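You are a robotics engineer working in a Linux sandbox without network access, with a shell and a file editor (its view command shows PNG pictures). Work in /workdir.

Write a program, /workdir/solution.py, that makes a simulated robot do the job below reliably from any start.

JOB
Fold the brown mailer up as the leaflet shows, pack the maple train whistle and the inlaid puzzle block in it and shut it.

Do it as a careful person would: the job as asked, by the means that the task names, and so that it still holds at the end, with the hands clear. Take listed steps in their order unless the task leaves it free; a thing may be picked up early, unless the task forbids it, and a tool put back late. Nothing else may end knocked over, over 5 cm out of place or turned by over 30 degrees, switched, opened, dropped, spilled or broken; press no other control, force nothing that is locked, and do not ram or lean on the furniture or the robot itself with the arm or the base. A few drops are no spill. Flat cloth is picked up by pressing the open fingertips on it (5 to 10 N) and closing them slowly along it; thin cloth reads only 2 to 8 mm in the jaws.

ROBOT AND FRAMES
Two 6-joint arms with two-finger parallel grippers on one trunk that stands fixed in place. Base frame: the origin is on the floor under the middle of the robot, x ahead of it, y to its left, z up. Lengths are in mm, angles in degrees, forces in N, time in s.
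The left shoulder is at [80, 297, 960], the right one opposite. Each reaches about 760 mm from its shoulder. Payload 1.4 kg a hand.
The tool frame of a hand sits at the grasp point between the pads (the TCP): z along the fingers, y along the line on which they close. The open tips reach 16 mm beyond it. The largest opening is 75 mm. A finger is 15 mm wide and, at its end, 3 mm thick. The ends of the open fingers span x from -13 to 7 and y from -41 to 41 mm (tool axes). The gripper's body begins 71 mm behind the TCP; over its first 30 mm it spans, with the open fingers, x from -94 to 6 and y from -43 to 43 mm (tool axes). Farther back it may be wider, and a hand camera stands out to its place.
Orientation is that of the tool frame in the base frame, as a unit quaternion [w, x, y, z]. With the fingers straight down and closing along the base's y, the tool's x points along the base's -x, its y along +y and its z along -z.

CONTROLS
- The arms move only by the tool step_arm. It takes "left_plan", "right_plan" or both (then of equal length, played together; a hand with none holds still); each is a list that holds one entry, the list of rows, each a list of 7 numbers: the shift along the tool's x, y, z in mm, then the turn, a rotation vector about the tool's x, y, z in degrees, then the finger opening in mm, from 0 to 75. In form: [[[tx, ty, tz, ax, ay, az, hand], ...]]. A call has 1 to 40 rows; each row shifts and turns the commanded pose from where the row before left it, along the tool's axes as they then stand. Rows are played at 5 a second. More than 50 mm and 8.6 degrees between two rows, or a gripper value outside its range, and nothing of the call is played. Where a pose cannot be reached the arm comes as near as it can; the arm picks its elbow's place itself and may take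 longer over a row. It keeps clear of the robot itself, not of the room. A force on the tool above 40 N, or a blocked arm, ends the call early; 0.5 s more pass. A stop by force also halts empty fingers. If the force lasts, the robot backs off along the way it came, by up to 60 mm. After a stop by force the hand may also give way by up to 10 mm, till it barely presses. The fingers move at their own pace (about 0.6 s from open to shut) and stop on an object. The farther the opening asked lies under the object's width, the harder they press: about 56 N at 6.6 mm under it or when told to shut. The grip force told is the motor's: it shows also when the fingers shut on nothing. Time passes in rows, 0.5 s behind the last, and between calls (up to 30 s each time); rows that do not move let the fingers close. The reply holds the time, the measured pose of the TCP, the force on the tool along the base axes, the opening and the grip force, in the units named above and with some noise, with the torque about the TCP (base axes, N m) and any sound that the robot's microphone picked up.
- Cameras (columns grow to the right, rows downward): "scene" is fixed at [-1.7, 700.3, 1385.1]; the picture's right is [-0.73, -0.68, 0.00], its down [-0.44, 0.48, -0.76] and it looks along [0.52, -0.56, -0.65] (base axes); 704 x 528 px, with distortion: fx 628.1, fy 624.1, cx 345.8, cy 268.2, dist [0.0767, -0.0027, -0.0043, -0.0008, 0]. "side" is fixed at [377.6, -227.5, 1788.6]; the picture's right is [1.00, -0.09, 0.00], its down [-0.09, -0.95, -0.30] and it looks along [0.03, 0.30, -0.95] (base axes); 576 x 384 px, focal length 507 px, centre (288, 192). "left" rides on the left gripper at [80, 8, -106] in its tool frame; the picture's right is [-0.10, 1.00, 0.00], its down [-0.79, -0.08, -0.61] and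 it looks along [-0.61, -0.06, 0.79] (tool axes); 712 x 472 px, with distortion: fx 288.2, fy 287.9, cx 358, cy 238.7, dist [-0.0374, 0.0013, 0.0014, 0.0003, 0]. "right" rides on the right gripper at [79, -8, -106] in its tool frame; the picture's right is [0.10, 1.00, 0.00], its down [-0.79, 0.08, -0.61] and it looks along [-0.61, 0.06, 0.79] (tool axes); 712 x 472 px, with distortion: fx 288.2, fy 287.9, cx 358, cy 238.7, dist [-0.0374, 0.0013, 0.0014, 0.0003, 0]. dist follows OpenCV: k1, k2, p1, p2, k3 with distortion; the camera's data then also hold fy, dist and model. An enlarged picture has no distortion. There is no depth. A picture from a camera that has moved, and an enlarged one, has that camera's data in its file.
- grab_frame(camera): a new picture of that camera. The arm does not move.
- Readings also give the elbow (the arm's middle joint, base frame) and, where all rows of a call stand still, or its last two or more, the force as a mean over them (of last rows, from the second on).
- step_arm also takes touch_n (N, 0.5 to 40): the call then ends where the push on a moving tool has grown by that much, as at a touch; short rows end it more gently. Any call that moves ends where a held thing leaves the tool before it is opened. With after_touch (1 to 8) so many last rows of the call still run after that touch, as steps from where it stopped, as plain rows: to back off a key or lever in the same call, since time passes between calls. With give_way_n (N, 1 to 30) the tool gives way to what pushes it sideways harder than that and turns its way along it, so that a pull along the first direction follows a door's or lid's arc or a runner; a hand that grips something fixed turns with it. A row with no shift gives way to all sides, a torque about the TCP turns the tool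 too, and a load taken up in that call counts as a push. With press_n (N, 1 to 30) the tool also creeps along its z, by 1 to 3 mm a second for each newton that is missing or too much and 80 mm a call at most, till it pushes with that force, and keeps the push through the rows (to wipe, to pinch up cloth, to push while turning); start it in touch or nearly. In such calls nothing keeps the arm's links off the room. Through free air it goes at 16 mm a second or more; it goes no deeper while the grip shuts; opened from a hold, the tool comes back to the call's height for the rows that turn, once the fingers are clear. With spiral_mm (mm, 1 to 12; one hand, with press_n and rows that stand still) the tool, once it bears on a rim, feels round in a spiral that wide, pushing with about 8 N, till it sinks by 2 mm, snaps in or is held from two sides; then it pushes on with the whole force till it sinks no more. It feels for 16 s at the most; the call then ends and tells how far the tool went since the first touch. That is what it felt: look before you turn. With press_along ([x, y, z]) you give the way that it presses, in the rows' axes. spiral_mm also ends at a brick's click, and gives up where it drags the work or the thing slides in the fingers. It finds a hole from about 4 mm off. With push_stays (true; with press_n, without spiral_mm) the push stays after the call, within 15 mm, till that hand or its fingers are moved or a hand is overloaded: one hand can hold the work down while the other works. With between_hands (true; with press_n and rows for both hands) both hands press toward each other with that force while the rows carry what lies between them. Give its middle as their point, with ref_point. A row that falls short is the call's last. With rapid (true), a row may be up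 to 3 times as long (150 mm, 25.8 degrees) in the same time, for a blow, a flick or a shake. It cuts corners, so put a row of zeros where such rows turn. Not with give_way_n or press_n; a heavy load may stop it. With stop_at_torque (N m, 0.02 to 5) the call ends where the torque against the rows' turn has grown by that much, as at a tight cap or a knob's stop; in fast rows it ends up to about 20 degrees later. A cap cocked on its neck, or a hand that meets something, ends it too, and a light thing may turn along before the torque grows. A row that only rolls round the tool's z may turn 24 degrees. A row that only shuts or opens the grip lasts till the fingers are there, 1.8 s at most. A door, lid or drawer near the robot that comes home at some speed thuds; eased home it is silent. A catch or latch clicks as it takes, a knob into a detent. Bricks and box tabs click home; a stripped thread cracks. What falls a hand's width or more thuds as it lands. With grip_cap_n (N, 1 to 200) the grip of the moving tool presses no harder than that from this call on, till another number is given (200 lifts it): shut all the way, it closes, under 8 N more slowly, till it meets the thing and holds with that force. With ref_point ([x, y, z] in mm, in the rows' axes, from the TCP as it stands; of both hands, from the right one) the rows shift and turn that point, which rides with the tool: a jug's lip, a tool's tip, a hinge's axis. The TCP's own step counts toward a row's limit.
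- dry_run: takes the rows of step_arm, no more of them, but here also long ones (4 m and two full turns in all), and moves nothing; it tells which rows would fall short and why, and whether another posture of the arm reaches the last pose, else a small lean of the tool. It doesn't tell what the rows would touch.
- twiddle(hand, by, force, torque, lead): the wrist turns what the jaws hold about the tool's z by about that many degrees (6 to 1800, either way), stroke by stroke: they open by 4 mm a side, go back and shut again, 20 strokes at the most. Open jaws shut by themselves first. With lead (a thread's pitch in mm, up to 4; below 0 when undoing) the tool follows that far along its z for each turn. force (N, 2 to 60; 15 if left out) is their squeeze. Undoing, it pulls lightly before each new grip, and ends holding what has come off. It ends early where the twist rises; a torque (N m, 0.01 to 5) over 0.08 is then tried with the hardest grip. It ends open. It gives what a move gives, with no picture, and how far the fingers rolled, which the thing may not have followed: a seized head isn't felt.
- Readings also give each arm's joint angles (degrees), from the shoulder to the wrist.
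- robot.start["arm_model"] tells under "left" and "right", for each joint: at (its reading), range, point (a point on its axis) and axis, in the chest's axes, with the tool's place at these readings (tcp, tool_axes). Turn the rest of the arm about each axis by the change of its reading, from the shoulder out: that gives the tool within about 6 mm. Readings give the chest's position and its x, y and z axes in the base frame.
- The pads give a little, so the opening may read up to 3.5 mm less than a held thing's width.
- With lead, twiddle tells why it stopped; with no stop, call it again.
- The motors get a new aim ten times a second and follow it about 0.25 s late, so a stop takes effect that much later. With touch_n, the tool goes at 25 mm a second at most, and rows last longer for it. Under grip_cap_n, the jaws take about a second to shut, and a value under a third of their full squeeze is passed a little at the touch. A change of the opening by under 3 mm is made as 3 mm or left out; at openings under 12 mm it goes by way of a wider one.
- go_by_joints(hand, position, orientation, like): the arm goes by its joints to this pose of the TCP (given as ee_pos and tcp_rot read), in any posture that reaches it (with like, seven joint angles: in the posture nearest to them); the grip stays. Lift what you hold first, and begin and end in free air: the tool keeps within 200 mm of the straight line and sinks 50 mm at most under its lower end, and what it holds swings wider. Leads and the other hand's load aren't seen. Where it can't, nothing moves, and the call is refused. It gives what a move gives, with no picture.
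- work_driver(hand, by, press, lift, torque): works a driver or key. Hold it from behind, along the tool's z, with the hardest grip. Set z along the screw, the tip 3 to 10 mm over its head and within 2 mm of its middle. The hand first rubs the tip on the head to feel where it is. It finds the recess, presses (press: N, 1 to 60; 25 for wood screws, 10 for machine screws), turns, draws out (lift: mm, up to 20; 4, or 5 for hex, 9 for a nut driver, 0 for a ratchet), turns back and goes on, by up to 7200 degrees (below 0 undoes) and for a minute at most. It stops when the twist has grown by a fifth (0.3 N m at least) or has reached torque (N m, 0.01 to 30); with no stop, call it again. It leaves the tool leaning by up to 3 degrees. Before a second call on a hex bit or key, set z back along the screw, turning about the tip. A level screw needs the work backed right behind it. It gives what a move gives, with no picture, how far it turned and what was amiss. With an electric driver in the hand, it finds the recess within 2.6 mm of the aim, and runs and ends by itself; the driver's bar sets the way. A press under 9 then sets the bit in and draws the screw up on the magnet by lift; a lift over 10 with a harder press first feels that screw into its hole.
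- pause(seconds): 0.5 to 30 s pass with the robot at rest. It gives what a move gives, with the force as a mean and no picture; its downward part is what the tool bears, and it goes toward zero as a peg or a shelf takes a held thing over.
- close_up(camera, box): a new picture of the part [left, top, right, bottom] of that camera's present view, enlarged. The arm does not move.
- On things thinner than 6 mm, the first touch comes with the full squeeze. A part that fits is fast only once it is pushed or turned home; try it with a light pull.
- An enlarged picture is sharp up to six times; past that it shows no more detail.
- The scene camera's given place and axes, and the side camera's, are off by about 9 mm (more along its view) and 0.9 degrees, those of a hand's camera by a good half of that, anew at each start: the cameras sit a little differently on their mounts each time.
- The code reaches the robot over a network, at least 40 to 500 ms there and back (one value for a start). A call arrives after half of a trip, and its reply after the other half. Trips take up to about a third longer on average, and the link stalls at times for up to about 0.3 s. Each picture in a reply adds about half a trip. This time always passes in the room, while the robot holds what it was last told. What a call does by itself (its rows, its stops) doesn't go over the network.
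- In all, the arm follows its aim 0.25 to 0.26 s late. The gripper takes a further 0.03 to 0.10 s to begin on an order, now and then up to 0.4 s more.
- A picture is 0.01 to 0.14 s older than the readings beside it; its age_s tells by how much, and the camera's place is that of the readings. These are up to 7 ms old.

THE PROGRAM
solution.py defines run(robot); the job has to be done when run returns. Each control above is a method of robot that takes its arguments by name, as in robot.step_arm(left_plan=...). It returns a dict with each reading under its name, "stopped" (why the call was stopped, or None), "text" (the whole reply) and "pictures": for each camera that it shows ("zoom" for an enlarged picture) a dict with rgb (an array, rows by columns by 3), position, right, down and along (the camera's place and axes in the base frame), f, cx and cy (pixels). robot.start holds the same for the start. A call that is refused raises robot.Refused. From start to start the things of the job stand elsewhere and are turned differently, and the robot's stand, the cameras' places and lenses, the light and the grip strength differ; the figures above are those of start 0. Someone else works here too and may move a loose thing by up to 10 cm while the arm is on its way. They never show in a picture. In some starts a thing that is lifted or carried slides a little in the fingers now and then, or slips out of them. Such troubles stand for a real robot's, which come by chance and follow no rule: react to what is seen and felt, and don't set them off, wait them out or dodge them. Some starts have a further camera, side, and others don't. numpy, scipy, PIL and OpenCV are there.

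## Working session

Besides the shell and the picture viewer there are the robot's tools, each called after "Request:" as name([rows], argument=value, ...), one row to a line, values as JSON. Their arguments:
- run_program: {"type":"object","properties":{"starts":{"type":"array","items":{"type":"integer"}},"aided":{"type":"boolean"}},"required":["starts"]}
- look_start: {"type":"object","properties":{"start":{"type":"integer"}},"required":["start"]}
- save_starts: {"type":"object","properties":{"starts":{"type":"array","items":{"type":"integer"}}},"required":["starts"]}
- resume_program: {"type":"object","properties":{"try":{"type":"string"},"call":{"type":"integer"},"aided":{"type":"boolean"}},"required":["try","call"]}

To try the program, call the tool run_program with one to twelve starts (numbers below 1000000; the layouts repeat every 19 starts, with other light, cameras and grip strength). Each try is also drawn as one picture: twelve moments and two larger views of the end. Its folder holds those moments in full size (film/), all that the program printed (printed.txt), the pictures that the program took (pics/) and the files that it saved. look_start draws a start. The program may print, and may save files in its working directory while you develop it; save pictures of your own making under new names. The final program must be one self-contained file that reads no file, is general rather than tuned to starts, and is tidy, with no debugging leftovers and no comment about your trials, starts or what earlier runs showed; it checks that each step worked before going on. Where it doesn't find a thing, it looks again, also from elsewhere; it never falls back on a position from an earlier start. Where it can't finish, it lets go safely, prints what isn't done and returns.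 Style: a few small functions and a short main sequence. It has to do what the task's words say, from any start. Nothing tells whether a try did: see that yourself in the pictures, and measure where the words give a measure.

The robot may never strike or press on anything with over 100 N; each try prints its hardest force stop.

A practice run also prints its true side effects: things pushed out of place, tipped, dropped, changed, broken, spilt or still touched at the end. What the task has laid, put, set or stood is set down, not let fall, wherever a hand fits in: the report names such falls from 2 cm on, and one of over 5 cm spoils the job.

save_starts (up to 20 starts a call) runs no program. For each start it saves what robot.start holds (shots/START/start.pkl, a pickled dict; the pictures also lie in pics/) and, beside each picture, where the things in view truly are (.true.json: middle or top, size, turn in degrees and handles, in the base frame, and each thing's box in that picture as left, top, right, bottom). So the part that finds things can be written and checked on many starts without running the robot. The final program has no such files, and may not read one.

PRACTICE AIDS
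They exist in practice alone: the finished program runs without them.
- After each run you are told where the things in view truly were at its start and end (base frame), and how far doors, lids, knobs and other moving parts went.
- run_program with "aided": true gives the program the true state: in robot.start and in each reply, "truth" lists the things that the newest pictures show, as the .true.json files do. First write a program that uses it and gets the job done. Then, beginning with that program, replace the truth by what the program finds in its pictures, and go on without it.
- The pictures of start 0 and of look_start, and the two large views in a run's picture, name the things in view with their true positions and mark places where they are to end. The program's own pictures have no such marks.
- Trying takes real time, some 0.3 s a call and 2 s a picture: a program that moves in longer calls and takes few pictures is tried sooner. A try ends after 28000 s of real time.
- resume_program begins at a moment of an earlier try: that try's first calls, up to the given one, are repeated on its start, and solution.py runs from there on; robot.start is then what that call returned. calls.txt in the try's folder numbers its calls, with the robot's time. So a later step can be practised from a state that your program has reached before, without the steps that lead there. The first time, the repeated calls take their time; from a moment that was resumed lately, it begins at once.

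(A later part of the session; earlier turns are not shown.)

```bash
cd /workdir; ls; wc -l src/*.py; cat src/a_geometry.py src/b_arm.py src/c_mailer.py
```

```text
dev
my
pics
runs
shots
solution.py
src
src_ctx6
src_ctx7
start0
   96 src/a_geometry.py
   74 src/b_arm.py
  104 src/c_mailer.py
  202 src/d_vision.py
  167 src/e_rig.py
  329 src/f_moves.py
  128 src/g_walls.py
  190 src/h_sides.py
   77 src/i_pack.py
  157 src/j_lid.py
   16 src/m_main.py
 1540 total
"""Fold a roll-end mailer (FEFCO 0427), pack a whistle and a puzzle block in it and shut it.

Lengths are in mm, angles in degrees, forces in N; a pose is a 4 x 4 matrix. The mailer's own frame
lies on the table under the middle of its floor, x toward the lid and y to the left.
"""
import re
from contextlib import contextmanager, suppress
from dataclasses import dataclass, replace
from functools import cache

import cv2
import numpy as np
from scipy.ndimage import gaussian_filter1d, map_coordinates
from scipy.spatial.distance import cdist
from scipy.spatial.transform import Rotation

X, Y, Z = np.eye(3)
TABLE = 740.0


class Unfinished(Exception):
    """A step that could not be made to work."""


class Astray(Exception):
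    """Things are not as a motion was planned for; it is broken off, to be planned anew."""


# ---------------------------------------------------------------- geometry

def vec(*values):
    return np.array(values, float)


def unit(v):
    return v / np.linalg.norm(v, axis=-1, keepdims=True)


def dot(a, b):
    return (a * b).sum(-1)


def turn(axis, angle):
    return Rotation.from_rotvec(np.multiply.outer(angle, axis), degrees=True).as_matrix()


def pose(position=(0, 0, 0), rotation=np.eye(3)):
    matrix = np.zeros(np.broadcast_shapes(np.shape(position)[:-1], rotation.shape[:-2]) + (4, 4))
    matrix[..., :3, :3], matrix[..., :3, 3], matrix[..., 3, 3] = rotation, position, 1
    return matrix


def inverse(matrix):
    return pose(-matrix[:3, :3].T @ matrix[:3, 3], matrix[:3, :3].T)


def apply(matrix, points):
    shift = matrix[..., :3, 3] if np.ndim(points) == 1 else matrix[..., None, :3, 3]
    return np.asarray(points, float) @ matrix[..., :3, :3].swapaxes(-1, -2) + shift


def on_table(place):
    """The pose for a place on the table: x, y and heading."""
    return pose((*place[:2], TABLE), turn(Z, place[2]))


def from_twist(twist):
    return pose(twist[:3], turn(twist[3:], 1))


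def to_twist(matrix):
    return np.r_[matrix[:3, 3], Rotation.from_matrix(matrix[:3, :3]).as_rotvec(degrees=True)]


def axes_from(z, x):
    y = unit(np.cross(z, x))
    return np.stack([np.cross(y, unit(z)), y, unit(z)], -1)


def aim(heading, pitch, roll=0):
    """Tool axes with the fingers toward a heading, pitched below level; unrolled, they close sideways."""
    return turn(Z, heading) @ turn(Y, pitch - 90) @ np.diag([-1.0, 1, -1]) @ turn(Z, roll)


def cos_sin(angle):
    return np.cos(np.radians(angle)), np.sin(np.radians(angle))


def between(a, b, angle):
    """The direction at an angle from one direction toward another, square to it."""
    cos, sin = cos_sin(np.expand_dims(angle, -1))
    return cos * a + sin * b


def wrapped(angle, period=360):
    return (angle + period / 2) % period - period / 2
# ---------------------------------------------------------------- arm kinematics

LEFT, RIGHT = 1, -1
HAND = {LEFT: "left", RIGHT: "right"}
UPPER_ARM, FOREARM, ELBOW_BEND, WRIST_LINK = 264.0, 252.2, 13.77, 74.0
WRIST = vec(-44, 0, -166.3)                      # the wrist's centre in the tool frame
JOINT_LOW, JOINT_HIGH = vec(-147, -87, 30, -87, 3, -117), vec(172, 117, 174, 87, 177, 117)
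STIFFNESS = vec(80, 80, 80, 12, 12, 12)          # N m / rad
FRICTION_LAG = vec(0.17, 0.58, 0.2, 0.15, 0.3, 0.3)
DROOP = vec(0, -0.6, 0, 0, 0, 0)                 # what the commands must make up for the arm's weight
SAG = vec(0, 0.14, 0, 0.3, 0.7, 0.5) / 100       # hidden bend for each mm of the gripper's lever
FINGERTIP = vec(5, 0, 15.5)


def shoulder(side):
    return vec(60, 300 * side, 960)


def linkage(side, joints):
    """A point on each joint's axis, these axes, and the tool's pose, for one set of angles or many."""
    swing, upper, elbow, pitch, yaw, roll = np.moveaxis(joints, -1, 0)
    forward, hand = between(X, Y, -side * swing), upper + elbow + pitch
    across = np.cross(Z, forward)
    root = shoulder(side) + 20 * forward
    middle = root + UPPER_ARM * between(Z, forward, upper)
    bend = middle + FOREARM * between(Z, forward, upper + elbow - ELBOW_BEND)
    wrist = bend + WRIST_LINK * between(Z, forward, hand)
    fingers = between(between(Z, forward, hand), across, side * (yaw - 90))
    tool = axes_from(fingers, between(Z, forward, hand + 90)) @ turn(Z, -side * roll)
    points = np.broadcast_arrays(shoulder(side), root, middle, bend, wrist, wrist)
    axes = np.broadcast_arrays(-side * Z, across, across, across, side * between(Z, forward, hand - 90), -side * fingers)
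    return np.stack(points, -2), np.stack(axes, -2), pose(wrist - tool @ WRIST, tool)


def solve_joints(side, tool):
    """Joint angles for a tool pose; out of reach, the elbow's angle comes out below its limit."""
    wrist = apply(tool, WRIST) - shoulder(side)
    heading = np.degrees(np.arctan2(wrist[..., 1], wrist[..., 0]))
    forward, thumb, fingers = between(X, Y, heading), tool[..., :3, 0], tool[..., :3, 2]
    hand = (np.degrees(np.arctan2(dot(fingers, forward), fingers[..., 2])) + 45) % 360 - 45
    rise, run = cos_sin(hand)
    out, up = dot(wrist, forward) - 20 - WRIST_LINK * run, wrist[..., 2] - WRIST_LINK * rise
    stretch = (out ** 2 + up ** 2 - UPPER_ARM ** 2 - FOREARM ** 2) / (2 * UPPER_ARM * FOREARM)
    elbow = np.arccos(np.clip(stretch, -1, 1))
    upper = np.degrees(np.arctan2(out, up) - np.arctan2(FOREARM * np.sin(elbow), UPPER_ARM + FOREARM * np.cos(elbow)))
    elbow = np.degrees(elbow) + ELBOW_BEND
    yaw = np.degrees(np.arcsin(np.clip(dot(fingers, np.cross(Z, forward)), -1, 1)))
    unrolled = between(Z, forward, hand + 90)
    roll = np.degrees(np.arctan2(dot(np.cross(unrolled, thumb), fingers), dot(unrolled, thumb)))
    return np.stack([-side * heading, upper, elbow, hand - upper - elbow, 90 + side * yaw, -side * roll], -1)


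def joint_torques(side, joints, force, point):
    """Torques (N mm) with which the joints exert a force at a point given in the tool frame."""
    points, axes, tool = linkage(side, joints)
    return np.cross(axes, apply(tool, point)[..., None, :] - points) @ force


def sag(side, joints):
    return SAG * joint_torques(side, joints, -Z, (-40, 0, -100))


def true_pose(side, joints, errors):
    """Where the tool is at these readings; errors are six joint offsets and a shift."""
    return pose(errors[6:9]) @ linkage(side, joints + errors[:6] + sag(side, joints))[2]


def readings_for(side, tool, errors):
    joints = solve_joints(side, pose(-errors[6:9]) @ tool) - errors[:6]
    return joints - sag(side, joints)


def joint_margin(joints):
    return np.minimum(joints - JOINT_LOW, JOINT_HIGH - joints).min(-1)
# ---------------------------------------------------------------- the mailer's shape

BOARD = 3.0


@dataclass
class Panel:
    parent: str
    hinge: np.ndarray      # a point on the crease, in the flat blank
    axis: np.ndarray
    corners: np.ndarray    # convex outline in the flat blank, counter-clockwise


def make_panels():
    def panel(parent, hinge, axis, corners):
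        hull = cv2.convexHull(np.float32(corners))[:, 0]
        return Panel(parent, vec(*hinge, BOARD / 2), axis, hull.astype(float))

    def mirrored(corners, sx, sy):
        return [(sx * x, sy * y) for x, y in corners]

    def wide(corners):
        return corners + mirrored(corners, 1, -1)

    def long(corners, side):
        return mirrored(corners, 1, side) + mirrored(corners, -1, side)

    ear = [(62, 95), (116, 95), (114, 125.5), (100, 150.3), (66, 150.3), (62, 147)]
    wing = [(121.5, 88), (227, 88), (209.5, 137.5), (170.5, 137.5), (154, 129.5), (141, 121), (132, 113),
            (126, 105), (122.3, 96)]
    panels = {
        "floor": panel("", (0, 0), X, wide([(59, 98.2), (-59, 98.2)])),
        "front": panel("floor", (-59, 0), Y, wide([(-59, 95.7), (-118.3, 95.7)])),
        "back": panel("floor", (59, 0), -Y, wide([(59, 95.7), (118.5, 95.7)])),
        "lid": panel("back", (118.3, 0), -Y, wide([(118.5, 88), (233.7, 88)])),
        "tuck": panel("lid", (233.7, 0), -Y, wide([(233.7, 82.7), (264, 82.7), (276, 80), (284, 71), (286.5, 60)])),
    }
    for side, name in HAND.items():
        for part, parent, crease, corners in (
                ("outer", "floor", 98.2, long([(60.6, 98.2), (60.6, 157.5)], side)),
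                ("rim", f"{name} outer", 157.3, long([(56.6, 157.5), (56.6, 164)], side)),
                ("inner", f"{name} rim", 164, long([(56.3, 164), (53.6, 222)], side)),
                ("front ear", "front", 95, mirrored(ear, -1, side)),
                ("back ear", "back", 95, mirrored(ear, 1, side)),
                ("wing", "lid", 87.7, mirrored(wing, 1, side))):
            panels[f"{name} {part}"] = panel(parent, (0, side * crease), side * X, corners)
    return panels


PANELS = make_panels()
HINGES = list(PANELS)[1:]


def panel_pose(name, angles):
    """The pose that takes a panel from the flat blank to where it is when the creases are at these angles."""
    if name == "floor":
        return np.eye(4)
    panel = PANELS[name]
    fold = turn(panel.axis, angles[name])
    return panel_pose(panel.parent, angles) @ pose(panel.hinge - fold @ panel.hinge, fold)


def panel_poses(place, angles):
    return {name: place @ panel_pose(name, angles) for name in PANELS}


def carried_by(name):
    """The hinges between a panel and the floor."""
    return [] if name == "floor" else [name] + carried_by(PANELS[name].parent)


def edge_normals(corners):
    edges = np.roll(corners, -1, 0) - corners
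    return unit(np.column_stack([edges[:, 1], -edges[:, 0]]))


NORMALS = {name: edge_normals(panel.corners) for name, panel in PANELS.items()}


def outside_by(name, points):
    """How far points of the flat blank's plane lie outside a panel (below zero: inside)."""
    return (points[..., :2] @ NORMALS[name].T - (PANELS[name].corners * NORMALS[name]).sum(1)).max(-1)


def outline_samples(spacing=4.0):
    """Points along all panels' borders: (panel, point, outward normal, the crease it lies on or '')."""
    samples = []
    for name, panel in PANELS.items():
        for start, end, normal in zip(panel.corners, np.roll(panel.corners, -1, 0), NORMALS[name]):
            count = max(1, int(np.linalg.norm(end - start) / spacing))
            for point in start + np.outer((np.arange(count) + 0.5) / count, end - start):
                joined = [other for other in PANELS if outside_by(other, point + normal) < 0.3 and other != name]
                crease = max(joined + [name], key=list(PANELS).index) if joined else ""
                if name.endswith("inner") and abs(point[1]) > 221 and 19 < abs(point[0]) < 43:
                    point = point + 3 * normal
                if not (name == "front" and point[0] < -118 and abs(point[1]) < 12):
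                    samples.append((name, (*point, 0), (*normal, 0), crease))
    for x in np.r_[-41:-20:spacing, 21:42:spacing]:
        for y, inward in ((89.7, 1), (94.6, -1), (-89.7, -1), (-94.6, 1)):
            samples.append(("floor", (x, y, 0), (0, inward, 0), ""))
    return [np.array(column) for column in zip(*samples)]


SAMPLE_PANEL, SAMPLE_POINT, SAMPLE_NORMAL, SAMPLE_CREASE = outline_samples()
```

```bash
cd /workdir; cat src/d_vision.py src/e_rig.py
```

```text
# ---------------------------------------------------------------- pictures

class Picture:
    """A camera's picture, with the arm's readings if the camera rides on a hand."""

    def __init__(self, camera, data, arm=None):
        self.camera, self.data, self.side = camera, data, arm and arm.side
        self.nominal = pose(data["position"], axes_from(vec(*data["along"]), vec(*data["right"])))
        if arm:
            self.joints, self.mount = arm.joints, inverse(arm.reading) @ self.nominal
        self.rgb = cv2.GaussianBlur(data["rgb"].astype(np.float32), (0, 0), 0.6)
        red, green, blue = self.rgb.transpose(2, 0, 1)
        self.tan = red - blue + 0.15 * green
        dark = (self.rgb.max(2) < 95) & (red - blue < 0.22 * red + 6)
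        solid = cv2.morphologyEx(np.uint8(dark), cv2.MORPH_OPEN, np.ones((9, 9)))
        self.blocked = cv2.dilate(solid, np.ones((9, 9)))

    def place(self, errors):
        if self.side:
            return true_pose(self.side, self.joints, errors) @ self.mount @ from_twist(errors[9:])
        return self.nominal @ from_twist(errors)

    def pixels(self, local):
        """Pixels of points given in the camera's frame."""
        depth = np.maximum(local[..., 2], 1e-3)
        x, y = local[..., 0] / depth, local[..., 1] / depth
        k1, k2, p1, p2, k3 = self.data.get("dist", np.zeros(5))
        r2 = np.minimum(x * x + y * y, 4)
        gain = 1 + r2 * (k1 + r2 * (k2 + r2 * k3))
        x, y = x * gain + 2 * p1 * x * y + p2 * (r2 + 2 * x * x), y * gain + p1 * (r2 + 2 * y * y) + 2 * p2 * x * y
        return np.stack([self.data["cx"] + self.data["f"] * x,
                         self.data["cy"] + self.data.get("fy", self.data["f"]) * y], -1)

    def holds(self, pixels, border=4):
        return ((pixels > border) & (pixels < vec(*self.tan.shape[::-1]) - 1 - border)).all(-1)


def sample(image, pixels, order=1):
    return map_coordinates(image, [pixels[..., 1], pixels[..., 0]], order=order, mode="nearest")


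@dataclass
class Outline:
    """The border points of the mailer that a camera should see."""
    index: np.ndarray
    points: np.ndarray
    pixels: np.ndarray
    normals: np.ndarray


def visible_outline(picture, camera, poses, angles):
    eye = camera[:3, 3]
    points, outward = np.zeros((2, len(SAMPLE_PANEL), 3))
    along, seen = np.zeros_like(points), np.zeros(len(points), bool)
    folded = np.isin(SAMPLE_CREASE, [name for name in HINGES if angles[name] > 40])
    for name, panel in poses.items():
        mine = SAMPLE_PANEL == name
        local = apply(inverse(panel), eye)
        inner_face = local[2] > BOARD / 2
        points[mine] = apply(panel, SAMPLE_POINT[mine] + Z * BOARD * inner_face)
        outward[mine] = SAMPLE_NORMAL[mine] @ panel[:3, :3].T
        along[mine] = np.cross(panel[:3, 2], outward[mine])
        facing = abs(unit(local - SAMPLE_POINT[mine])[:, 2]) > 0.12
        seen[mine] = facing & ((SAMPLE_CREASE[mine] == "") | (folded[mine] & ~inner_face))
    for name, panel in poses.items():
        local, start = apply(inverse(panel), eye), apply(inverse(panel), points)
        share = (BOARD / 2 - start[:, 2]) / (local[2] - start[:, 2] + 1e-9)
        hit = start + share[:, None] * (local - start)
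        seen &= (SAMPLE_PANEL == name) | (share < 0) | (share > 1) | (outside_by(name, hit) > 0.5)
    back = inverse(camera)
    pixels = picture.pixels(apply(back, points))
    seen &= picture.holds(pixels) & (apply(back, points)[:, 2] > 30)
    index = np.flatnonzero(seen)
    index = index[sample(picture.blocked, pixels[index], 0) == 0]
    points, pixels = points[index], pixels[index]
    tangents = picture.pixels(apply(back, points + along[index])) - pixels
    normals = unit(tangents[:, ::-1] * (1, -1))
    normals *= np.sign(((picture.pixels(apply(back, points + outward[index])) - pixels) * normals).sum(1))[:, None]
    return Outline(index, points, pixels, normals)


def edge_offsets(picture, outline, reach):
    """For each outline point, how far along its normal the board's face ends, and whether it clearly does."""
    steps = np.arange(-reach - 3, reach + 3.1, 0.5)
    line = outline.pixels[:, None] + steps[:, None] * outline.normals[:, None]
    profile = sample(picture.tan, line)
    drop = -2 * gaussian_filter1d(profile, 1.5 if reach < 10 else 3, axis=1, order=1)
    drop = np.maximum(drop, -0.5 * drop * (reach < 10))
    drop *= (sample(picture.blocked, line, 0) == 0) & picture.holds(line, 1) & (abs(steps) <= reach)
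    best = np.clip((drop * np.exp(-0.5 * (steps / reach) ** 2)).argmax(1), 1, len(steps) - 2)
    before, peak, after = (drop[np.arange(len(best)), best + k] for k in (-1, 0, 1))
    offsets = steps[best] + 0.25 * np.clip((before - after) / (before - 2 * peak + after - 1e-9), -1, 1)
    return offsets, peak > 4


# ---------------------------------------------------------------- what is known from the pictures

ARM_DOUBT = vec(0.5, 0.8, 0.8, 3, 1.3, 2.5, 15, 8, 5, 3.5, 3.5, 5, 0.4, 0.4, 0.4)
FIXED_CAMERA_DOUBT = vec(6, 6, 12, 0.6, 0.6, 0.6)
SHAKE = vec(0.8, 0.8, 0.8, 0.15, 0.15, 0.15)     # what the arm's model leaves unexplained in one picture


class Belief:
    """A Gaussian estimate of the arms' and cameras' errors, the mailer's place and its crease angles."""

    def __init__(self):
        doubts = {"left": ARM_DOUBT, "right": ARM_DOUBT, "scene": FIXED_CAMERA_DOUBT, "side": FIXED_CAMERA_DOUBT,
                  "shake": SHAKE, "place": vec(15, 15, 2), **{name: vec(0.05) for name in HINGES}}
        ends = np.cumsum([len(doubt) for doubt in doubts.values()])
        self.slots = {name: np.arange(end - len(doubts[name]), end) for name, end in zip(doubts, ends)}
        self.mean = np.zeros(ends[-1])
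        self.covariance = np.diag(np.concatenate(list(doubts.values())) ** 2)

    def __getitem__(self, name):
        values = self.mean[self.slots[name]]
        return values if len(values) > 1 else values[0]

    def doubt(self, name):
        return np.sqrt(np.diag(self.covariance)[self.slots[name]])

    def reset(self, name, value, doubt):
        slots = self.slots[name]
        self.mean[slots] = value
        self.covariance[slots, :] = self.covariance[:, slots] = 0
        self.covariance[slots, slots] = np.square(doubt)

    def loosen(self, name, doubt):
        self.covariance[self.slots[name], self.slots[name]] += np.square(doubt)

    def expect(self, angles=(), doubt=15):
        """Take note of what a motion should have done; it may also have shifted the mailer."""
        self.loosen("place", (4, 4, 2))
        for name, angle in dict(angles).items():
            self.reset(name, angle, doubt)

    @contextmanager
    def supposing(self, changes):
        known = self.mean.copy()
        for name, value in changes.items():
            self.mean[self.slots[name]] = value
        yield
        self.mean = known

    @property
    def place(self):
        return on_table(self["place"])

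    @property
    def angles(self):
        return {name: self[name] for name in HINGES}

    def camera(self, picture):
        return picture.place(self[picture.camera]) @ from_twist(self["shake"])

    def outline(self, picture):
        return visible_outline(picture, self.camera(picture), panel_poses(self.place, self.angles), self.angles)

    def slopes(self, picture, outline):
        """How far each outline point moves along its normal for a unit change of each unknown."""
        camera, errors = self.camera(picture), self[picture.camera]
        local = apply(inverse(camera), outline.points)
        by_local = np.stack([((picture.pixels(local + 0.01 * axis) - outline.pixels) * outline.normals).sum(1) / 0.01
                             for axis in (X, Y, Z)], 1)
        by_world = by_local @ camera[:3, :3].T

        def by_turning(axis, centre):
            return np.radians((np.cross(axis, outline.points - centre) * by_world).sum(1))

        slopes = np.zeros((len(local), len(self.mean)))
        by_camera = -np.hstack([by_local, np.radians(np.cross(local, by_local))])
        back = inverse(picture.place(errors))
        twists = [to_twist(back @ picture.place(errors + 0.01 * change)) / 0.01 for change in np.eye(len(errors))]
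        slopes[:, self.slots[picture.camera]] = by_camera @ np.transpose(twists)
        slopes[:, self.slots["shake"]] = by_camera
        slopes[:, self.slots["place"]] = np.column_stack([by_world[:, :2], by_turning(Z, self.place[:3, 3])])
        for name, panel in panel_poses(self.place, self.angles).items():
            if name != "floor":
                moved = np.isin(SAMPLE_PANEL[outline.index], [other for other in PANELS if name in carried_by(other)])
                slopes[:, self.slots[name][0]] = moved * by_turning(panel[:3, :3] @ PANELS[name].axis,
                                                                    apply(panel, PANELS[name].hinge))
        return slopes

    def refine(self, picture):
        """Fit the outline to a picture's edges; gives the outline and which of its points found their edge."""
        self.reset("shake", 0, SHAKE)
        prior, information = self.mean.copy(), np.linalg.inv(self.covariance)
        for reach in (40, 26, 16, 10, 6, 4, 3, 3):
            outline = self.outline(picture)
            slopes = self.slopes(picture, outline)
            offsets, clear = edge_offsets(picture, outline, reach)
            spread = np.sqrt((slopes @ self.covariance * slopes).sum(1))
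            if len(spread) and reach > 3 * np.percentile(spread, 95) + 6:
                continue
            change = np.zeros_like(prior)
            for scale in np.maximum(0.5, reach / vec(3, 3, 4, 6, 8, 8)):
                misses = offsets - slopes @ change
                weights = clear / (1 + (misses / scale) ** 2) ** 2 / (3 * scale) ** 2
                total = information + slopes.T @ (slopes * weights[:, None])
                change = np.linalg.solve(total, slopes.T @ (weights * offsets) + information @ (prior - self.mean))
            self.mean += change
        self.covariance = np.linalg.inv(total)
        return outline, clear & (abs(misses) < 1.2)
# ---------------------------------------------------------------- moving the arms

@dataclass
class Way:
    """A waypoint: the tool's true pose, the opening, and a force for the fingertips to exert there."""
    tool: np.ndarray
    opening: float
    push: tuple = (0, 0, 0)
    at: tuple = tuple(FINGERTIP)       # where the force acts, in the tool frame

    def shifted(self, shift):
        return replace(self, tool=pose(shift) @ self.tool, push=(0, 0, 0))

    def within(self, frame):
        """This waypoint, given in a frame, in the base frame."""
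        return Way(frame @ self.tool, self.opening, frame[:3, :3] @ vec(*self.push))

    def toward(self, other, share):
        twist = to_twist(inverse(self.tool) @ other.tool)
        tool = self.tool @ from_twist(share * twist)
        tip = (1 - share) * apply(self.tool, FINGERTIP) + share * apply(other.tool, FINGERTIP)
        tool[:3, 3] += tip - apply(tool, FINGERTIP)
        return Way(tool, (1 - share) * self.opening + share * other.opening,
                   (1 - share) * vec(*self.push) + share * vec(*other.push), other.at)


def steps_between(start, end, pace, turn_pace):
    twist = to_twist(inverse(start) @ end)
    return int(np.ceil(max(np.linalg.norm(twist[:3]) / pace, np.linalg.norm(twist[3:]) / turn_pace, 1e-3)))


class Arm:
    """One arm: its last readings, the waypoint it is bound for and the command that takes it there."""

    def __init__(self, side, belief, reply):
        self.side, self.name, self.belief = side, HAND[side], belief
        self.read(reply)
        self.opening = min(self.width, 75.0)
        self.trim = np.zeros(6)
        self.load = np.zeros((0, 4))             # balls that fill what it carries
        self.restart()

    def read(self, reply):
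        w, x, y, z = reply[f"{self.name}_tcp_rot"]
        self.reading = pose(reply[f"{self.name}_ee_pos"], Rotation.from_quat([x, y, z, w]).as_matrix())
        self.joints = solve_joints(self.side, self.reading)
        self.width, self.squeeze = reply[f"{self.name}_gripper_width"], reply[f"{self.name}_finger_force"]
        self.force = vec(*reply.get(f"{self.name}_mean force", reply[f"{self.name}_contact_force"]))

    def restart(self):
        """Take the present readings for the command, as the robot does after a stop."""
        self.command, self.goal, self.push = self.joints, self.joints, (0, 0, 0)
        self.heading, self.unsure = np.zeros(6), True

    def tool_at(self, joints):
        return true_pose(self.side, joints, self.belief[self.name])

    def joints_for(self, tool):
        return readings_for(self.side, tool, self.belief[self.name])

    @property
    def tool(self):
        return self.tool_at(self.joints)

    @property
    def holds(self):
        return self.opening == 0 and self.width > 0.8

    @property
    def way(self):
        return Way(self.tool_at(self.goal), self.opening, self.push)

    def command_for(self, way):
        """Joint command for the next waypoint, ahead of it by the friction's lag and the springs' give."""
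        joints = np.clip(self.joints_for(way.tool), JOINT_LOW, JOINT_HIGH)
        self.heading = np.clip(self.heading + (joints - self.goal) / 0.25, -1, 1)
        self.goal, self.push, self.opening = joints, way.push, way.opening * (way.opening > 12)
        give = np.degrees(joint_torques(self.side, joints, vec(*way.push), way.at) / 1000 / STIFFNESS)
        return np.clip(joints + give + FRICTION_LAG * self.heading + self.trim, JOINT_LOW, JOINT_HIGH)


class Rig:
    """The robot: both arms, the cameras and what has been learnt from them."""

    def __init__(self, robot):
        self.robot, self.belief = robot, Belief()
        self.arms = {side: Arm(side, self.belief, robot.start) for side in HAND}
        self.left, self.right = self.arms[LEFT], self.arms[RIGHT]
        self.heard, self.items = "", make_items()
        self.far_end = 600.0                     # beyond this x the leaflet may stand
        self.tray = pose((400, -250, TABLE))

    def call(self, control, **arguments):
        try:
            reply = getattr(self.robot, control)(**arguments)
        except self.robot.Refused as refusal:
            return {"stopped": "refused", "text": str(refusal)}
        if "left_ee_pos" in reply:
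            self.heard += reply["text"]
            for arm in self.arms.values():
                arm.read(reply)
        return reply

    def picture(self, camera):
        data = self.call("grab_frame", camera=camera)["pictures"][camera]
        return Picture(camera, data, {arm.name: arm for arm in self.arms.values()}.get(camera))

    def look(self, camera):
        return self.belief.refine(self.picture(camera))

    def study(self, pictures):
        pass

    def glance(self, arm):
        pass

    def spot(self, arm, item):
        pass

    def other(self, arm):
        return self.arms[-arm.side]

    def move(self, paths, pace=35, rest=1, again=2, **options):
        """Play the waypoints of one or both arms together, at so many mm a row; go on after a stop that has passed."""
        rows, legs = {arm: [] for arm in paths}, []
        for leg in range(max(map(len, paths.values()))):
            spans = {arm: (arm.way, path[min(leg, len(path) - 1)]) for arm, path in paths.items()}
            count = max(steps_between(start.tool, end.tool, pace, min(7, pace / 2)) for start, end in spans.values())
            for step in range(1, count + 1):
                self.add_rows(rows, {arm: start.toward(end, step / count) for arm, (start, end) in spans.items()})
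            legs += [leg] * (max(map(len, rows.values())) - len(legs))
        for arm in rows:
            rows[arm] += [[0.0] * 6 + [float(arm.opening)]] * rest
        for first in range(0, len(legs) + rest, 40):
            reply = self.call("step_arm", **{f"{arm.name}_plan": [rows[arm][first:first + 40]] for arm in rows}, **options)
            if reply["stopped"] or "out of reach" in reply["text"]:
                for arm in rows:
                    arm.restart()
                if not again or max(np.linalg.norm(arm.force) for arm in rows) > 20:
                    return False
                row = re.search(r"row (\d+)", reply["text"])
                leg = legs[min(first + (int(row[1]) - 1 if row else 0), len(legs) - 1)]
                left = {arm: path[min(leg, len(path) - 1):] for arm, path in paths.items()}
                return self.move(left, min(pace, 15), rest, again - 1, **options)
        return True

    @staticmethod
    def add_rows(rows, ways):
        spans = {arm: (arm.command, arm.command_for(way)) for arm, way in ways.items()}
        count = max(steps_between(linkage(arm.side, start)[2], linkage(arm.side, end)[2], 45, 8)
                    for arm, (start, end) in spans.items())
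        for arm, (start, end) in spans.items():
            tools = [linkage(arm.side, joints)[2] for joints in np.linspace(start, end, count + 1)]
            rows[arm] += [[*to_twist(inverse(before) @ after).tolist(), float(arm.opening)]
                          for before, after in zip(tools, tools[1:])]
            arm.command = end

    def settle(self, *arms, within=1.2, most=3):
        """Correct the commands, by so many degrees at most, until the fingertips read where they are bound."""
        for _ in range(4):
            off = [arm for arm in arms
                   if np.linalg.norm(apply(arm.tool, FINGERTIP) - apply(arm.way.tool, FINGERTIP)) > within]
            if not off:
                return
            for arm in off:
                arm.trim = np.clip(arm.trim + 0.8 * (arm.goal - arm.joints), -most, most)
            self.move({arm: [arm.way] for arm in off})
```

```bash
cd /workdir; cat src/f_moves.py
```

```text
# ---------------------------------------------------------------- getting about without knocking anything

PARKED = vec(-45, -15, 110, 70, 90, 0)
PLATFORM_FRONT, PLATFORM_TOP = 162.0, 872.0
TRAY_HALF = vec(80, 100, 22)
# Balls (x, y, z, radius) that fill a finger, measured from its pad, and the gripper's body.
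FINGER_BALLS = np.array([
    (6, 1, 14, 2), (-2, 1, 14, 2), (5, 2, 3, 3), (-12, 2, 3, 3), (4, 3, -10, 4), (-23, 3, -10, 4), (2, 6, -24, 6),
    (-35, 6, -24, 6), (-16, 6, -24, 6), (-1, 10, -40, 9), (-25, 10, -40, 9), (-50, 10, -40, 9), (-4, 14, -59, 12),
    (-30, 14, -59, 12), (-56, 14, -59, 12), (-82, 14, -60, 12)], float)
BODY_BALLS = np.array(
    [(x, y, -81, 13) for x in (-83, -57, -31, -5) for y in (-32, 0, 32)] + [(-44, 0, z, 33) for z in (-110, -145, -180)]
    + [(x, 0, -123, 12) for x in (5, 30, 55)] + [(87, 0, -118, 22)], float)


def touch(point, rotation, opening=0, finger=0, push=(0, 0, 0)):
    """The waypoint that has a fingertip (finger 1 or -1 along the tool's y) or the spot between them at a point."""
    tip = FINGERTIP + np.multiply.outer(finger * (opening / 2 + 1), Y)
    return Way(pose(np.asarray(point, float) - dot(rotation, tip[..., None, :]), rotation), opening, tuple(push))


def arm_balls(arm, joints, opening):
    """Centres and radii of balls that fill the fingers, the gripper's body and the forearm."""
    finger = FINGER_BALLS + (0, opening / 2, 0, 0)
    gripper = np.vstack([finger, finger * (1, -1, 1, 1), BODY_BALLS, arm.load])
    points, axes, _ = linkage(arm.side, joints)
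    _, _, elbow, bend, wrist, _ = np.moveaxis(points, -2, 0)
    motor = wrist + 56 * arm.side * axes[..., 4, :]
    links = np.stack([*np.linspace(elbow, bend, 6), (bend + wrist) / 2, motor, motor + (bend - wrist) * 0.45], -2)
    return np.concatenate([apply(arm.tool_at(joints), gripper[:, :3]), links], -2), np.r_[gripper[:, 3], [42] * 9]


def ease(arm, way):
    """How far inside their limits the joints are at a waypoint (degrees), or the gripper off the platform (mm)."""
    body = apply(way.tool, [(8, 0, 16), (100, 0, -120), (-44, 0, -190)] +
                 [(x, y, -80) for x in (-94, 6) for y in (-64, 64)])
    room = np.maximum(body[..., 0] - PLATFORM_FRONT, body[..., 2] - PLATFORM_TOP).min(-1)
    return np.minimum(joint_margin(arm.joints_for(way.tool)), room)


def easiest(arm, choices, enough=12):
    """Of some lists of waypoints, the first that the arm can take with ease, or else the easiest."""
    return max(choices, key=lambda ways: min(enough, *(ease(arm, way) for way in ways)))


class Room:
    """What one arm has to keep clear of: the mailer, the table and the tray, the leaflet, the other arm."""

    def __init__(self, rig, arm, place=None, angles=(), touching=()):
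        other = rig.other(arm)
        self.arm, self.far_end, self.tray, self.touching = arm, rig.far_end, inverse(rig.tray), touching
        self.other, self.other_radii = arm_balls(other, other.goal, max(other.opening, other.width))
        poses = panel_poses(rig.belief.place if place is None else place, {**rig.belief.angles, **dict(angles)})
        self.panels = {name: inverse(panel) for name, panel in poses.items() if name not in touching}

    def gaps(self, joints, opening):
        """For each of the arm's balls, how far it is from the nearest thing."""
        centres, radii = arm_balls(self.arm, joints, opening)
        x, height = centres[..., 0], centres[..., 2] - TABLE
        gaps = {"table": height, "leaflet": self.far_end + 0.3 * height - x,
                "platform": np.maximum(x - PLATFORM_FRONT, centres[..., 2] - PLATFORM_TOP),
                "tray": np.linalg.norm(np.maximum(abs(apply(self.tray, centres)) - TRAY_HALF, 0), axis=-1),
                "arm": (cdist(centres.reshape(-1, 3), self.other) - self.other_radii).min(1).reshape(x.shape)}
        for name, back in self.panels.items():
            local = apply(back, centres)
            gaps[name] = np.hypot(np.maximum(outside_by(name, local), 0), local[..., 2] - BOARD / 2) - BOARD / 2
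        for name in {"table", "tray"} & set(self.touching):
            gaps[name] = gaps[name] + 99 * (radii < 5)
        self.last = {name: (gap - radii - np.minimum(radii, 12) * 0.6).min(-1) for name, gap in gaps.items()}
        return np.min(list(gaps.values()), 0) - radii, radii

    def gap(self, joints, opening):
        """The least room, with the space between the fingers taken as filled."""
        return np.minimum(self.gaps(joints, opening)[0], self.gaps(joints, 0)[0]).min(-1)

    def spare(self, way):
        """Room to spare at a waypoint beyond what is wise to keep, which is least at the fingertips."""
        gaps, radii = self.gaps(np.clip(self.arm.joints_for(way.tool), JOINT_LOW, JOINT_HIGH), way.opening)
        return np.minimum((gaps - 0.6 * np.minimum(radii, 12)).min(-1), ease(self.arm, way) - 5)


@dataclass
class Stage:
    """A moment of a motion: a stack of waypoints that would do, given in the mailer's frame."""
    options: Way
    angles: dict                  # the creases that have changed by then
    touching: tuple = ()
    costs: np.ndarray = 0
    families: np.ndarray = 0      # from stage to stage, a plan keeps to one family
    place: np.ndarray = None


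@dataclass
class Plan:
    arm: Arm
    ways: list
    picks: list
    spares: list
    cost: float


def plan(rig, arm, stages, limit=np.inf):
    """Pick a waypoint from each stage, so that the hand has room to spare all along and turns little.

    The plan ends early at a stage that would take its cost over the limit."""
    spares, origins, totals, before = [], [], 0, None
    for stage in stages:
        place = rig.belief.place if stage.place is None else stage.place
        spare = Room(rig, arm, place, stage.angles, stage.touching).spare(stage.options.within(place))
        rotations = stage.options.tool[:, :3, :3].reshape(-1, 9)
        arrivals = np.zeros((len(spare), 1))
        if before:
            arrivals = totals + 6 * (3 - rotations @ before[0].T) + 1e6 * np.not_equal.outer(stage.families, before[1])
        sums = arrivals.min(1) + np.exp(np.minimum(-spare / 3, 10)) + stage.costs
        if before and sums.min() > limit:
            break
        totals, before = sums, (rotations, stage.families)
        spares.append(spare)
        origins.append(arrivals.argmin(1))
    picks = [totals.argmin()]
    for origin in origins[:0:-1]:
        picks.insert(0, origin[picks[0]])
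    ways = [replace(stage.options, tool=stage.options.tool[pick]) for stage, pick in zip(stages, picks)]
    return Plan(arm, ways, picks, [spare[pick] for spare, pick in zip(spares, picks)], totals.min())


def grid(*ranges):
    """All combinations of some values, as one flat array for each range."""
    return [values.ravel() for values in np.meshgrid(*ranges, indexing="ij")]


def route(rig, arm, way, wanted=22):
    """Joint angles that lead to a waypoint by the shortest of some detours that keeps clear of everything."""
    room, opening = Room(rig, arm), max(arm.opening, way.opening)
    low, high = JOINT_LOW + 4, JOINT_HIGH - 4

    def stations(joints):
        tool = arm.tool_at(joints)
        away = unit((tool[:3, 3] - apply(rig.belief.place, (60, 0, 0))) * (1, 1, 0))
        home = unit((shoulder(arm.side) - tool[:3, 3]) * (1, 1, 0))
        shifts = [up * Z + aside for up in (50, 110, 190, 280) for aside in (0, 70 * away, -60 * tool[:3, 2], -70 * X, 140 * home)]
        return [joints, *np.clip(arm.joints_for(pose(shifts + [20 * Z + 70 * home]) @ tool), low, high)]

    nodes = stations(arm.goal) + stations(np.clip(arm.joints_for(way.tool), JOINT_LOW, JOINT_HIGH))
    first, last = 0, len(nodes) // 2
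    ends = [(apply(arm.tool_at(nodes[end]), FINGERTIP), room.gap(nodes[end], opening)) for end in (first, last)]

    @cache
    def lack(a, b):
        joints = np.linspace(nodes[a], nodes[b], 3 + int(abs(nodes[a] - nodes[b]).max() / 2.5))[1:-1]
        tips = apply(arm.tool_at(joints), FINGERTIP)
        needed = np.min([gap - 2 + 0.15 * np.linalg.norm(tips - end, axis=1) for end, gap in ends], 0)
        return (np.minimum(needed, wanted) - room.gap(joints, opening)).max()

    def length(path):
        return sum(np.linalg.norm((nodes[a] - nodes[b]) * (3, 3, 2, 1.5, 1, 0.5)) for a, b in zip(path, path[1:]))

    paths = sorted(((first, a, b, last) for a in range(last) for b in range(last, len(nodes))), key=length)
    for allowed in (0, 6, 14, 30):
        for start, a, b, end in paths:
            if lack(start, a) <= allowed and lack(b, end) <= allowed and lack(a, b) <= allowed:
                return [nodes[a], nodes[b], nodes[end]]
    raise Unfinished(f"the {arm.name} hand finds no free way")


def travel(rig, arm, way):
    """Take a hand through free air to a waypoint, easing in and out of each leg."""
    ways, before, arm.trim = [], arm.goal, DROOP
    for joints in route(rig, arm, way):
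        if abs(joints - before).max() > 0.01:
            tools = arm.tool_at(np.linspace(before, joints, 6))
            count = 4 + sum(steps_between(start, end, 7, 1.1) for start, end in zip(tools, tools[1:])) // 4
            shares = (1 - np.cos(np.linspace(0, np.pi, count + 1)[1:])) / 2
            ways += [Way(tool, way.opening) for tool in arm.tool_at(before + np.outer(shares, joints - before))]
        before = joints
    rig.move({arm: ways or [way]}, pace=45, rest=2)


def park(rig, arm):
    if abs(arm.goal - PARKED).max() > 3:
        travel(rig, arm, Way(arm.tool_at(PARKED), arm.opening))
    if arm.unsure:                               # rows are relative; this makes the command known again
        tool = linkage(arm.side, PARKED)[2]
        rig.call("go_by_joints", hand=arm.name, position=tool[:3, 3].tolist(),
                 orientation=np.roll(Rotation.from_matrix(tool[:3, :3]).as_quat(), 1).tolist())
        arm.command, arm.unsure = PARKED, False
        log("resync", arm.name, arm.joints - PARKED)


# ---------------------------------------------------------------- looking

HAND_CAMERA, GAZE = vec(80, 0, -106), unit(vec(-0.35, 0, 1))


def viewpoint(target, distance, rotation):
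    return Way(pose(target - dot(rotation, (HAND_CAMERA + np.multiply.outer(distance, GAZE))[..., None, :]), rotation), 75)


def lookout(rig, arm, target, heading, pitch, distance):
    """The waypoint that shows a point of the mailer's frame most nearly from where it is asked."""
    swerve, nod, roll, farther = grid(range(-40, 41, 10), range(-10, 21, 10), range(-60, 61, 30), (-40, 0, 40))
    ways = viewpoint(target, distance + farther, aim(heading + swerve, pitch + nod, roll))
    costs = (swerve / 25) ** 2 + (nod / 15) ** 2 + (roll / 70) ** 2 + (farther / 50) ** 2
    return plan(rig, arm, [Stage(ways, {}, (), costs)]).ways[0].within(rig.belief.place)


def survey(rig):
    """Look at the mailer with each free hand, from its own side."""
    free, pictures = [arm for arm in rig.arms.values() if not arm.holds], []
    for arm in free:
        park(rig, arm)
    for arm in free:
        travel(rig, arm, lookout(rig, arm, vec(15, 15 * arm.side, 45), -45 * arm.side, 66, 350))
        pictures.append(rig.picture(arm.name))
        park(rig, arm)
    rig.study(pictures)


def approach(rig, found):
    """Take a hand to the start of a plan and look from there; gives the plan's waypoints in the base frame."""
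    arm = found.arm
    travel(rig, arm, found.ways[0].within(rig.belief.place))
    rig.glance(arm)
    ways = [way.within(rig.belief.place) for way in found.ways]
    rig.move({arm: ways[:1]})
    rig.settle(arm)
    return ways


def insist(rig, failure, done, step, *arguments, tries=4):
    """Repeat a step until the pictures show that it has worked."""
    for _ in range(tries):
        if done():
            return
        log(f"--- {step.__name__}", *[getattr(each, "name", each) for each in arguments])
        with suppress(Astray):
            step(rig, *arguments)
        survey(rig)
    if not done():
        raise Unfinished(failure)


def calibrate(rig, arm):
    """Learn an arm's errors from pictures of the flat blank, taken in varied postures."""
    target = apply(rig.belief.place, (20, 50 * arm.side, 0))
    bearing = np.degrees(np.arctan2(*(target - shoulder(arm.side))[1::-1]))
    for swerve, pitch, roll, distance in ((0, 85, 0, 300), (-40, 70, -75, 240), (50, 60, -50, 230),
                                          (0, 60, 0, 220), (-50, 60, 50, 230), (40, 70, 75, 240)):
        ways = [viewpoint(target, distance + farther, aim(bearing + swerve * share, pitch, roll))
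                for share in (1, 0.6, 0.3, 0) for farther in (0, 40, 80)]
        ways = [way for way in ways if ease(arm, way) > 3]
        if ways:
            travel(rig, arm, ways[0])
            rig.look(arm.name)


# ---------------------------------------------------------------- pinching panels

def grasps_at(x, y, fingers, flip):
    """Poses in the flat blank's frame with the board between the pads."""
    x, y, z = np.broadcast_arrays(x, y, np.full(len(flip), BOARD / 2))
    return pose(np.column_stack([x, y, z]), axes_from(fingers, flip[:, None] * np.cross(Z, fingers)))


def grip_plan(rig, arm, name, grasps, goals, costs=0, also=(), places=None, back=40):
    """Pinch a panel in one of some ways and take it through some sets of crease angles, or places."""
    angles, families, touching = rig.belief.angles, np.arange(len(grasps)), (name, *also)
    around = panel_pose(name, angles) @ grasps
    return plan(rig, arm, [Stage(Way(around @ pose(-back * Z), 32), {}, touching, 0, families),
                           Stage(Way(around, 32), {}, touching, costs, families),
                           *(Stage(Way(panel_pose(name, {**angles, **goal}) @ grasps, 0), goal, touching, 0, families, place)
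                             for goal, place in zip(goals, places or [None] * len(goals)))])


def pinch(rig, found):
    """Bring the open fingers round a panel's edge and shut them on it; gives the plan's further waypoints."""
    arm, (_, around, held, *rest) = found.arm, approach(rig, found)
    log("pinch", arm.name, np.round(found.spares), round(found.cost, 1))
    rig.move({arm: [around]}, pace=8, rest=2)
    rig.move({arm: [around.toward(held, share) for share in (0.25, 0.5, 0.75, 1)]}, pace=8, rest=3, grip_cap_n=200)
    rig.st("shut", arm)
    rig.belief.expect()
    if not arm.holds:
        let_go(rig, arm, around)
        raise Astray
    return [held, *rest]


def let_go(rig, arm, way=None):
    """Open the fingers, on the way to a waypoint, and draw them back."""
    way = replace(way or arm.way, opening=32, push=(0, 0, 0))
    rig.move({arm: [replace(arm.way, opening=20, push=(0, 0, 0)), way]}, pace=15)
    back = easiest(arm, [[way.shifted(up * Z - (45 - up) * way.tool[:3, 2])] for up in (0, 20, 40)])
    rig.move({arm: back}, pace=15)
    rig.st("away", arm)


def clamp_plan(rig, arm, places=(None,)):
    """Pinch the lid itself, reaching across its unfolded wing."""
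    slant, flip, along = grid(range(0, 56, 5), (1, -1), (170, 185, 200))
    grasps = grasps_at(along, arm.side * 80, -between(arm.side * Y, X, slant), flip)
    return grip_plan(rig, arm, "lid", grasps, [{}] * len(places), ((slant - 30) / 40) ** 2, (f"{arm.name} wing",), places, 85)


def drag(rig, target):
    """Slide the mailer by its lid to a place, or as far toward it as a hand gets."""
    stops = np.linspace(rig.belief["place"], target, 6)
    places = [on_table(stop) for stop in stops]
    found = min((clamp_plan(rig, arm, places) for arm in rig.arms.values()), key=lambda each: each.cost)
    pinch(rig, found)
    rig.move({found.arm: list(map(Way.within, found.ways[2:], places))}, pace=12, rest=3)
    rig.belief.reset("place", target, (8, 8, 4))
    rig.st("dragged", found.arm)
    let_go(rig, found.arm)


def clear_of_tray(rig, x, y, heading):
    """A place for the mailer, moved as far to the left as keeps its low panels off the tray."""
    poses = panel_poses(on_table((x, 0, heading)), rig.belief.angles)
    points = np.vstack([apply(panel, SAMPLE_POINT[SAMPLE_PANEL == name]) for name, panel in poses.items()])
    while np.linalg.norm(np.maximum(abs(apply(inverse(rig.tray), points + y * Y)) - TRAY_HALF, 0), axis=1).min() < 30:
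        y += 5
    return vec(x, y, heading)


def move_to(rig, x, y, heading):
    target = clear_of_tray(rig, x, y, heading)
    insist(rig, "the mailer does not move to where it can be worked on",
           lambda: (abs(rig.belief["place"] - target) < (14, 18, 6)).all(), drag, target)
```

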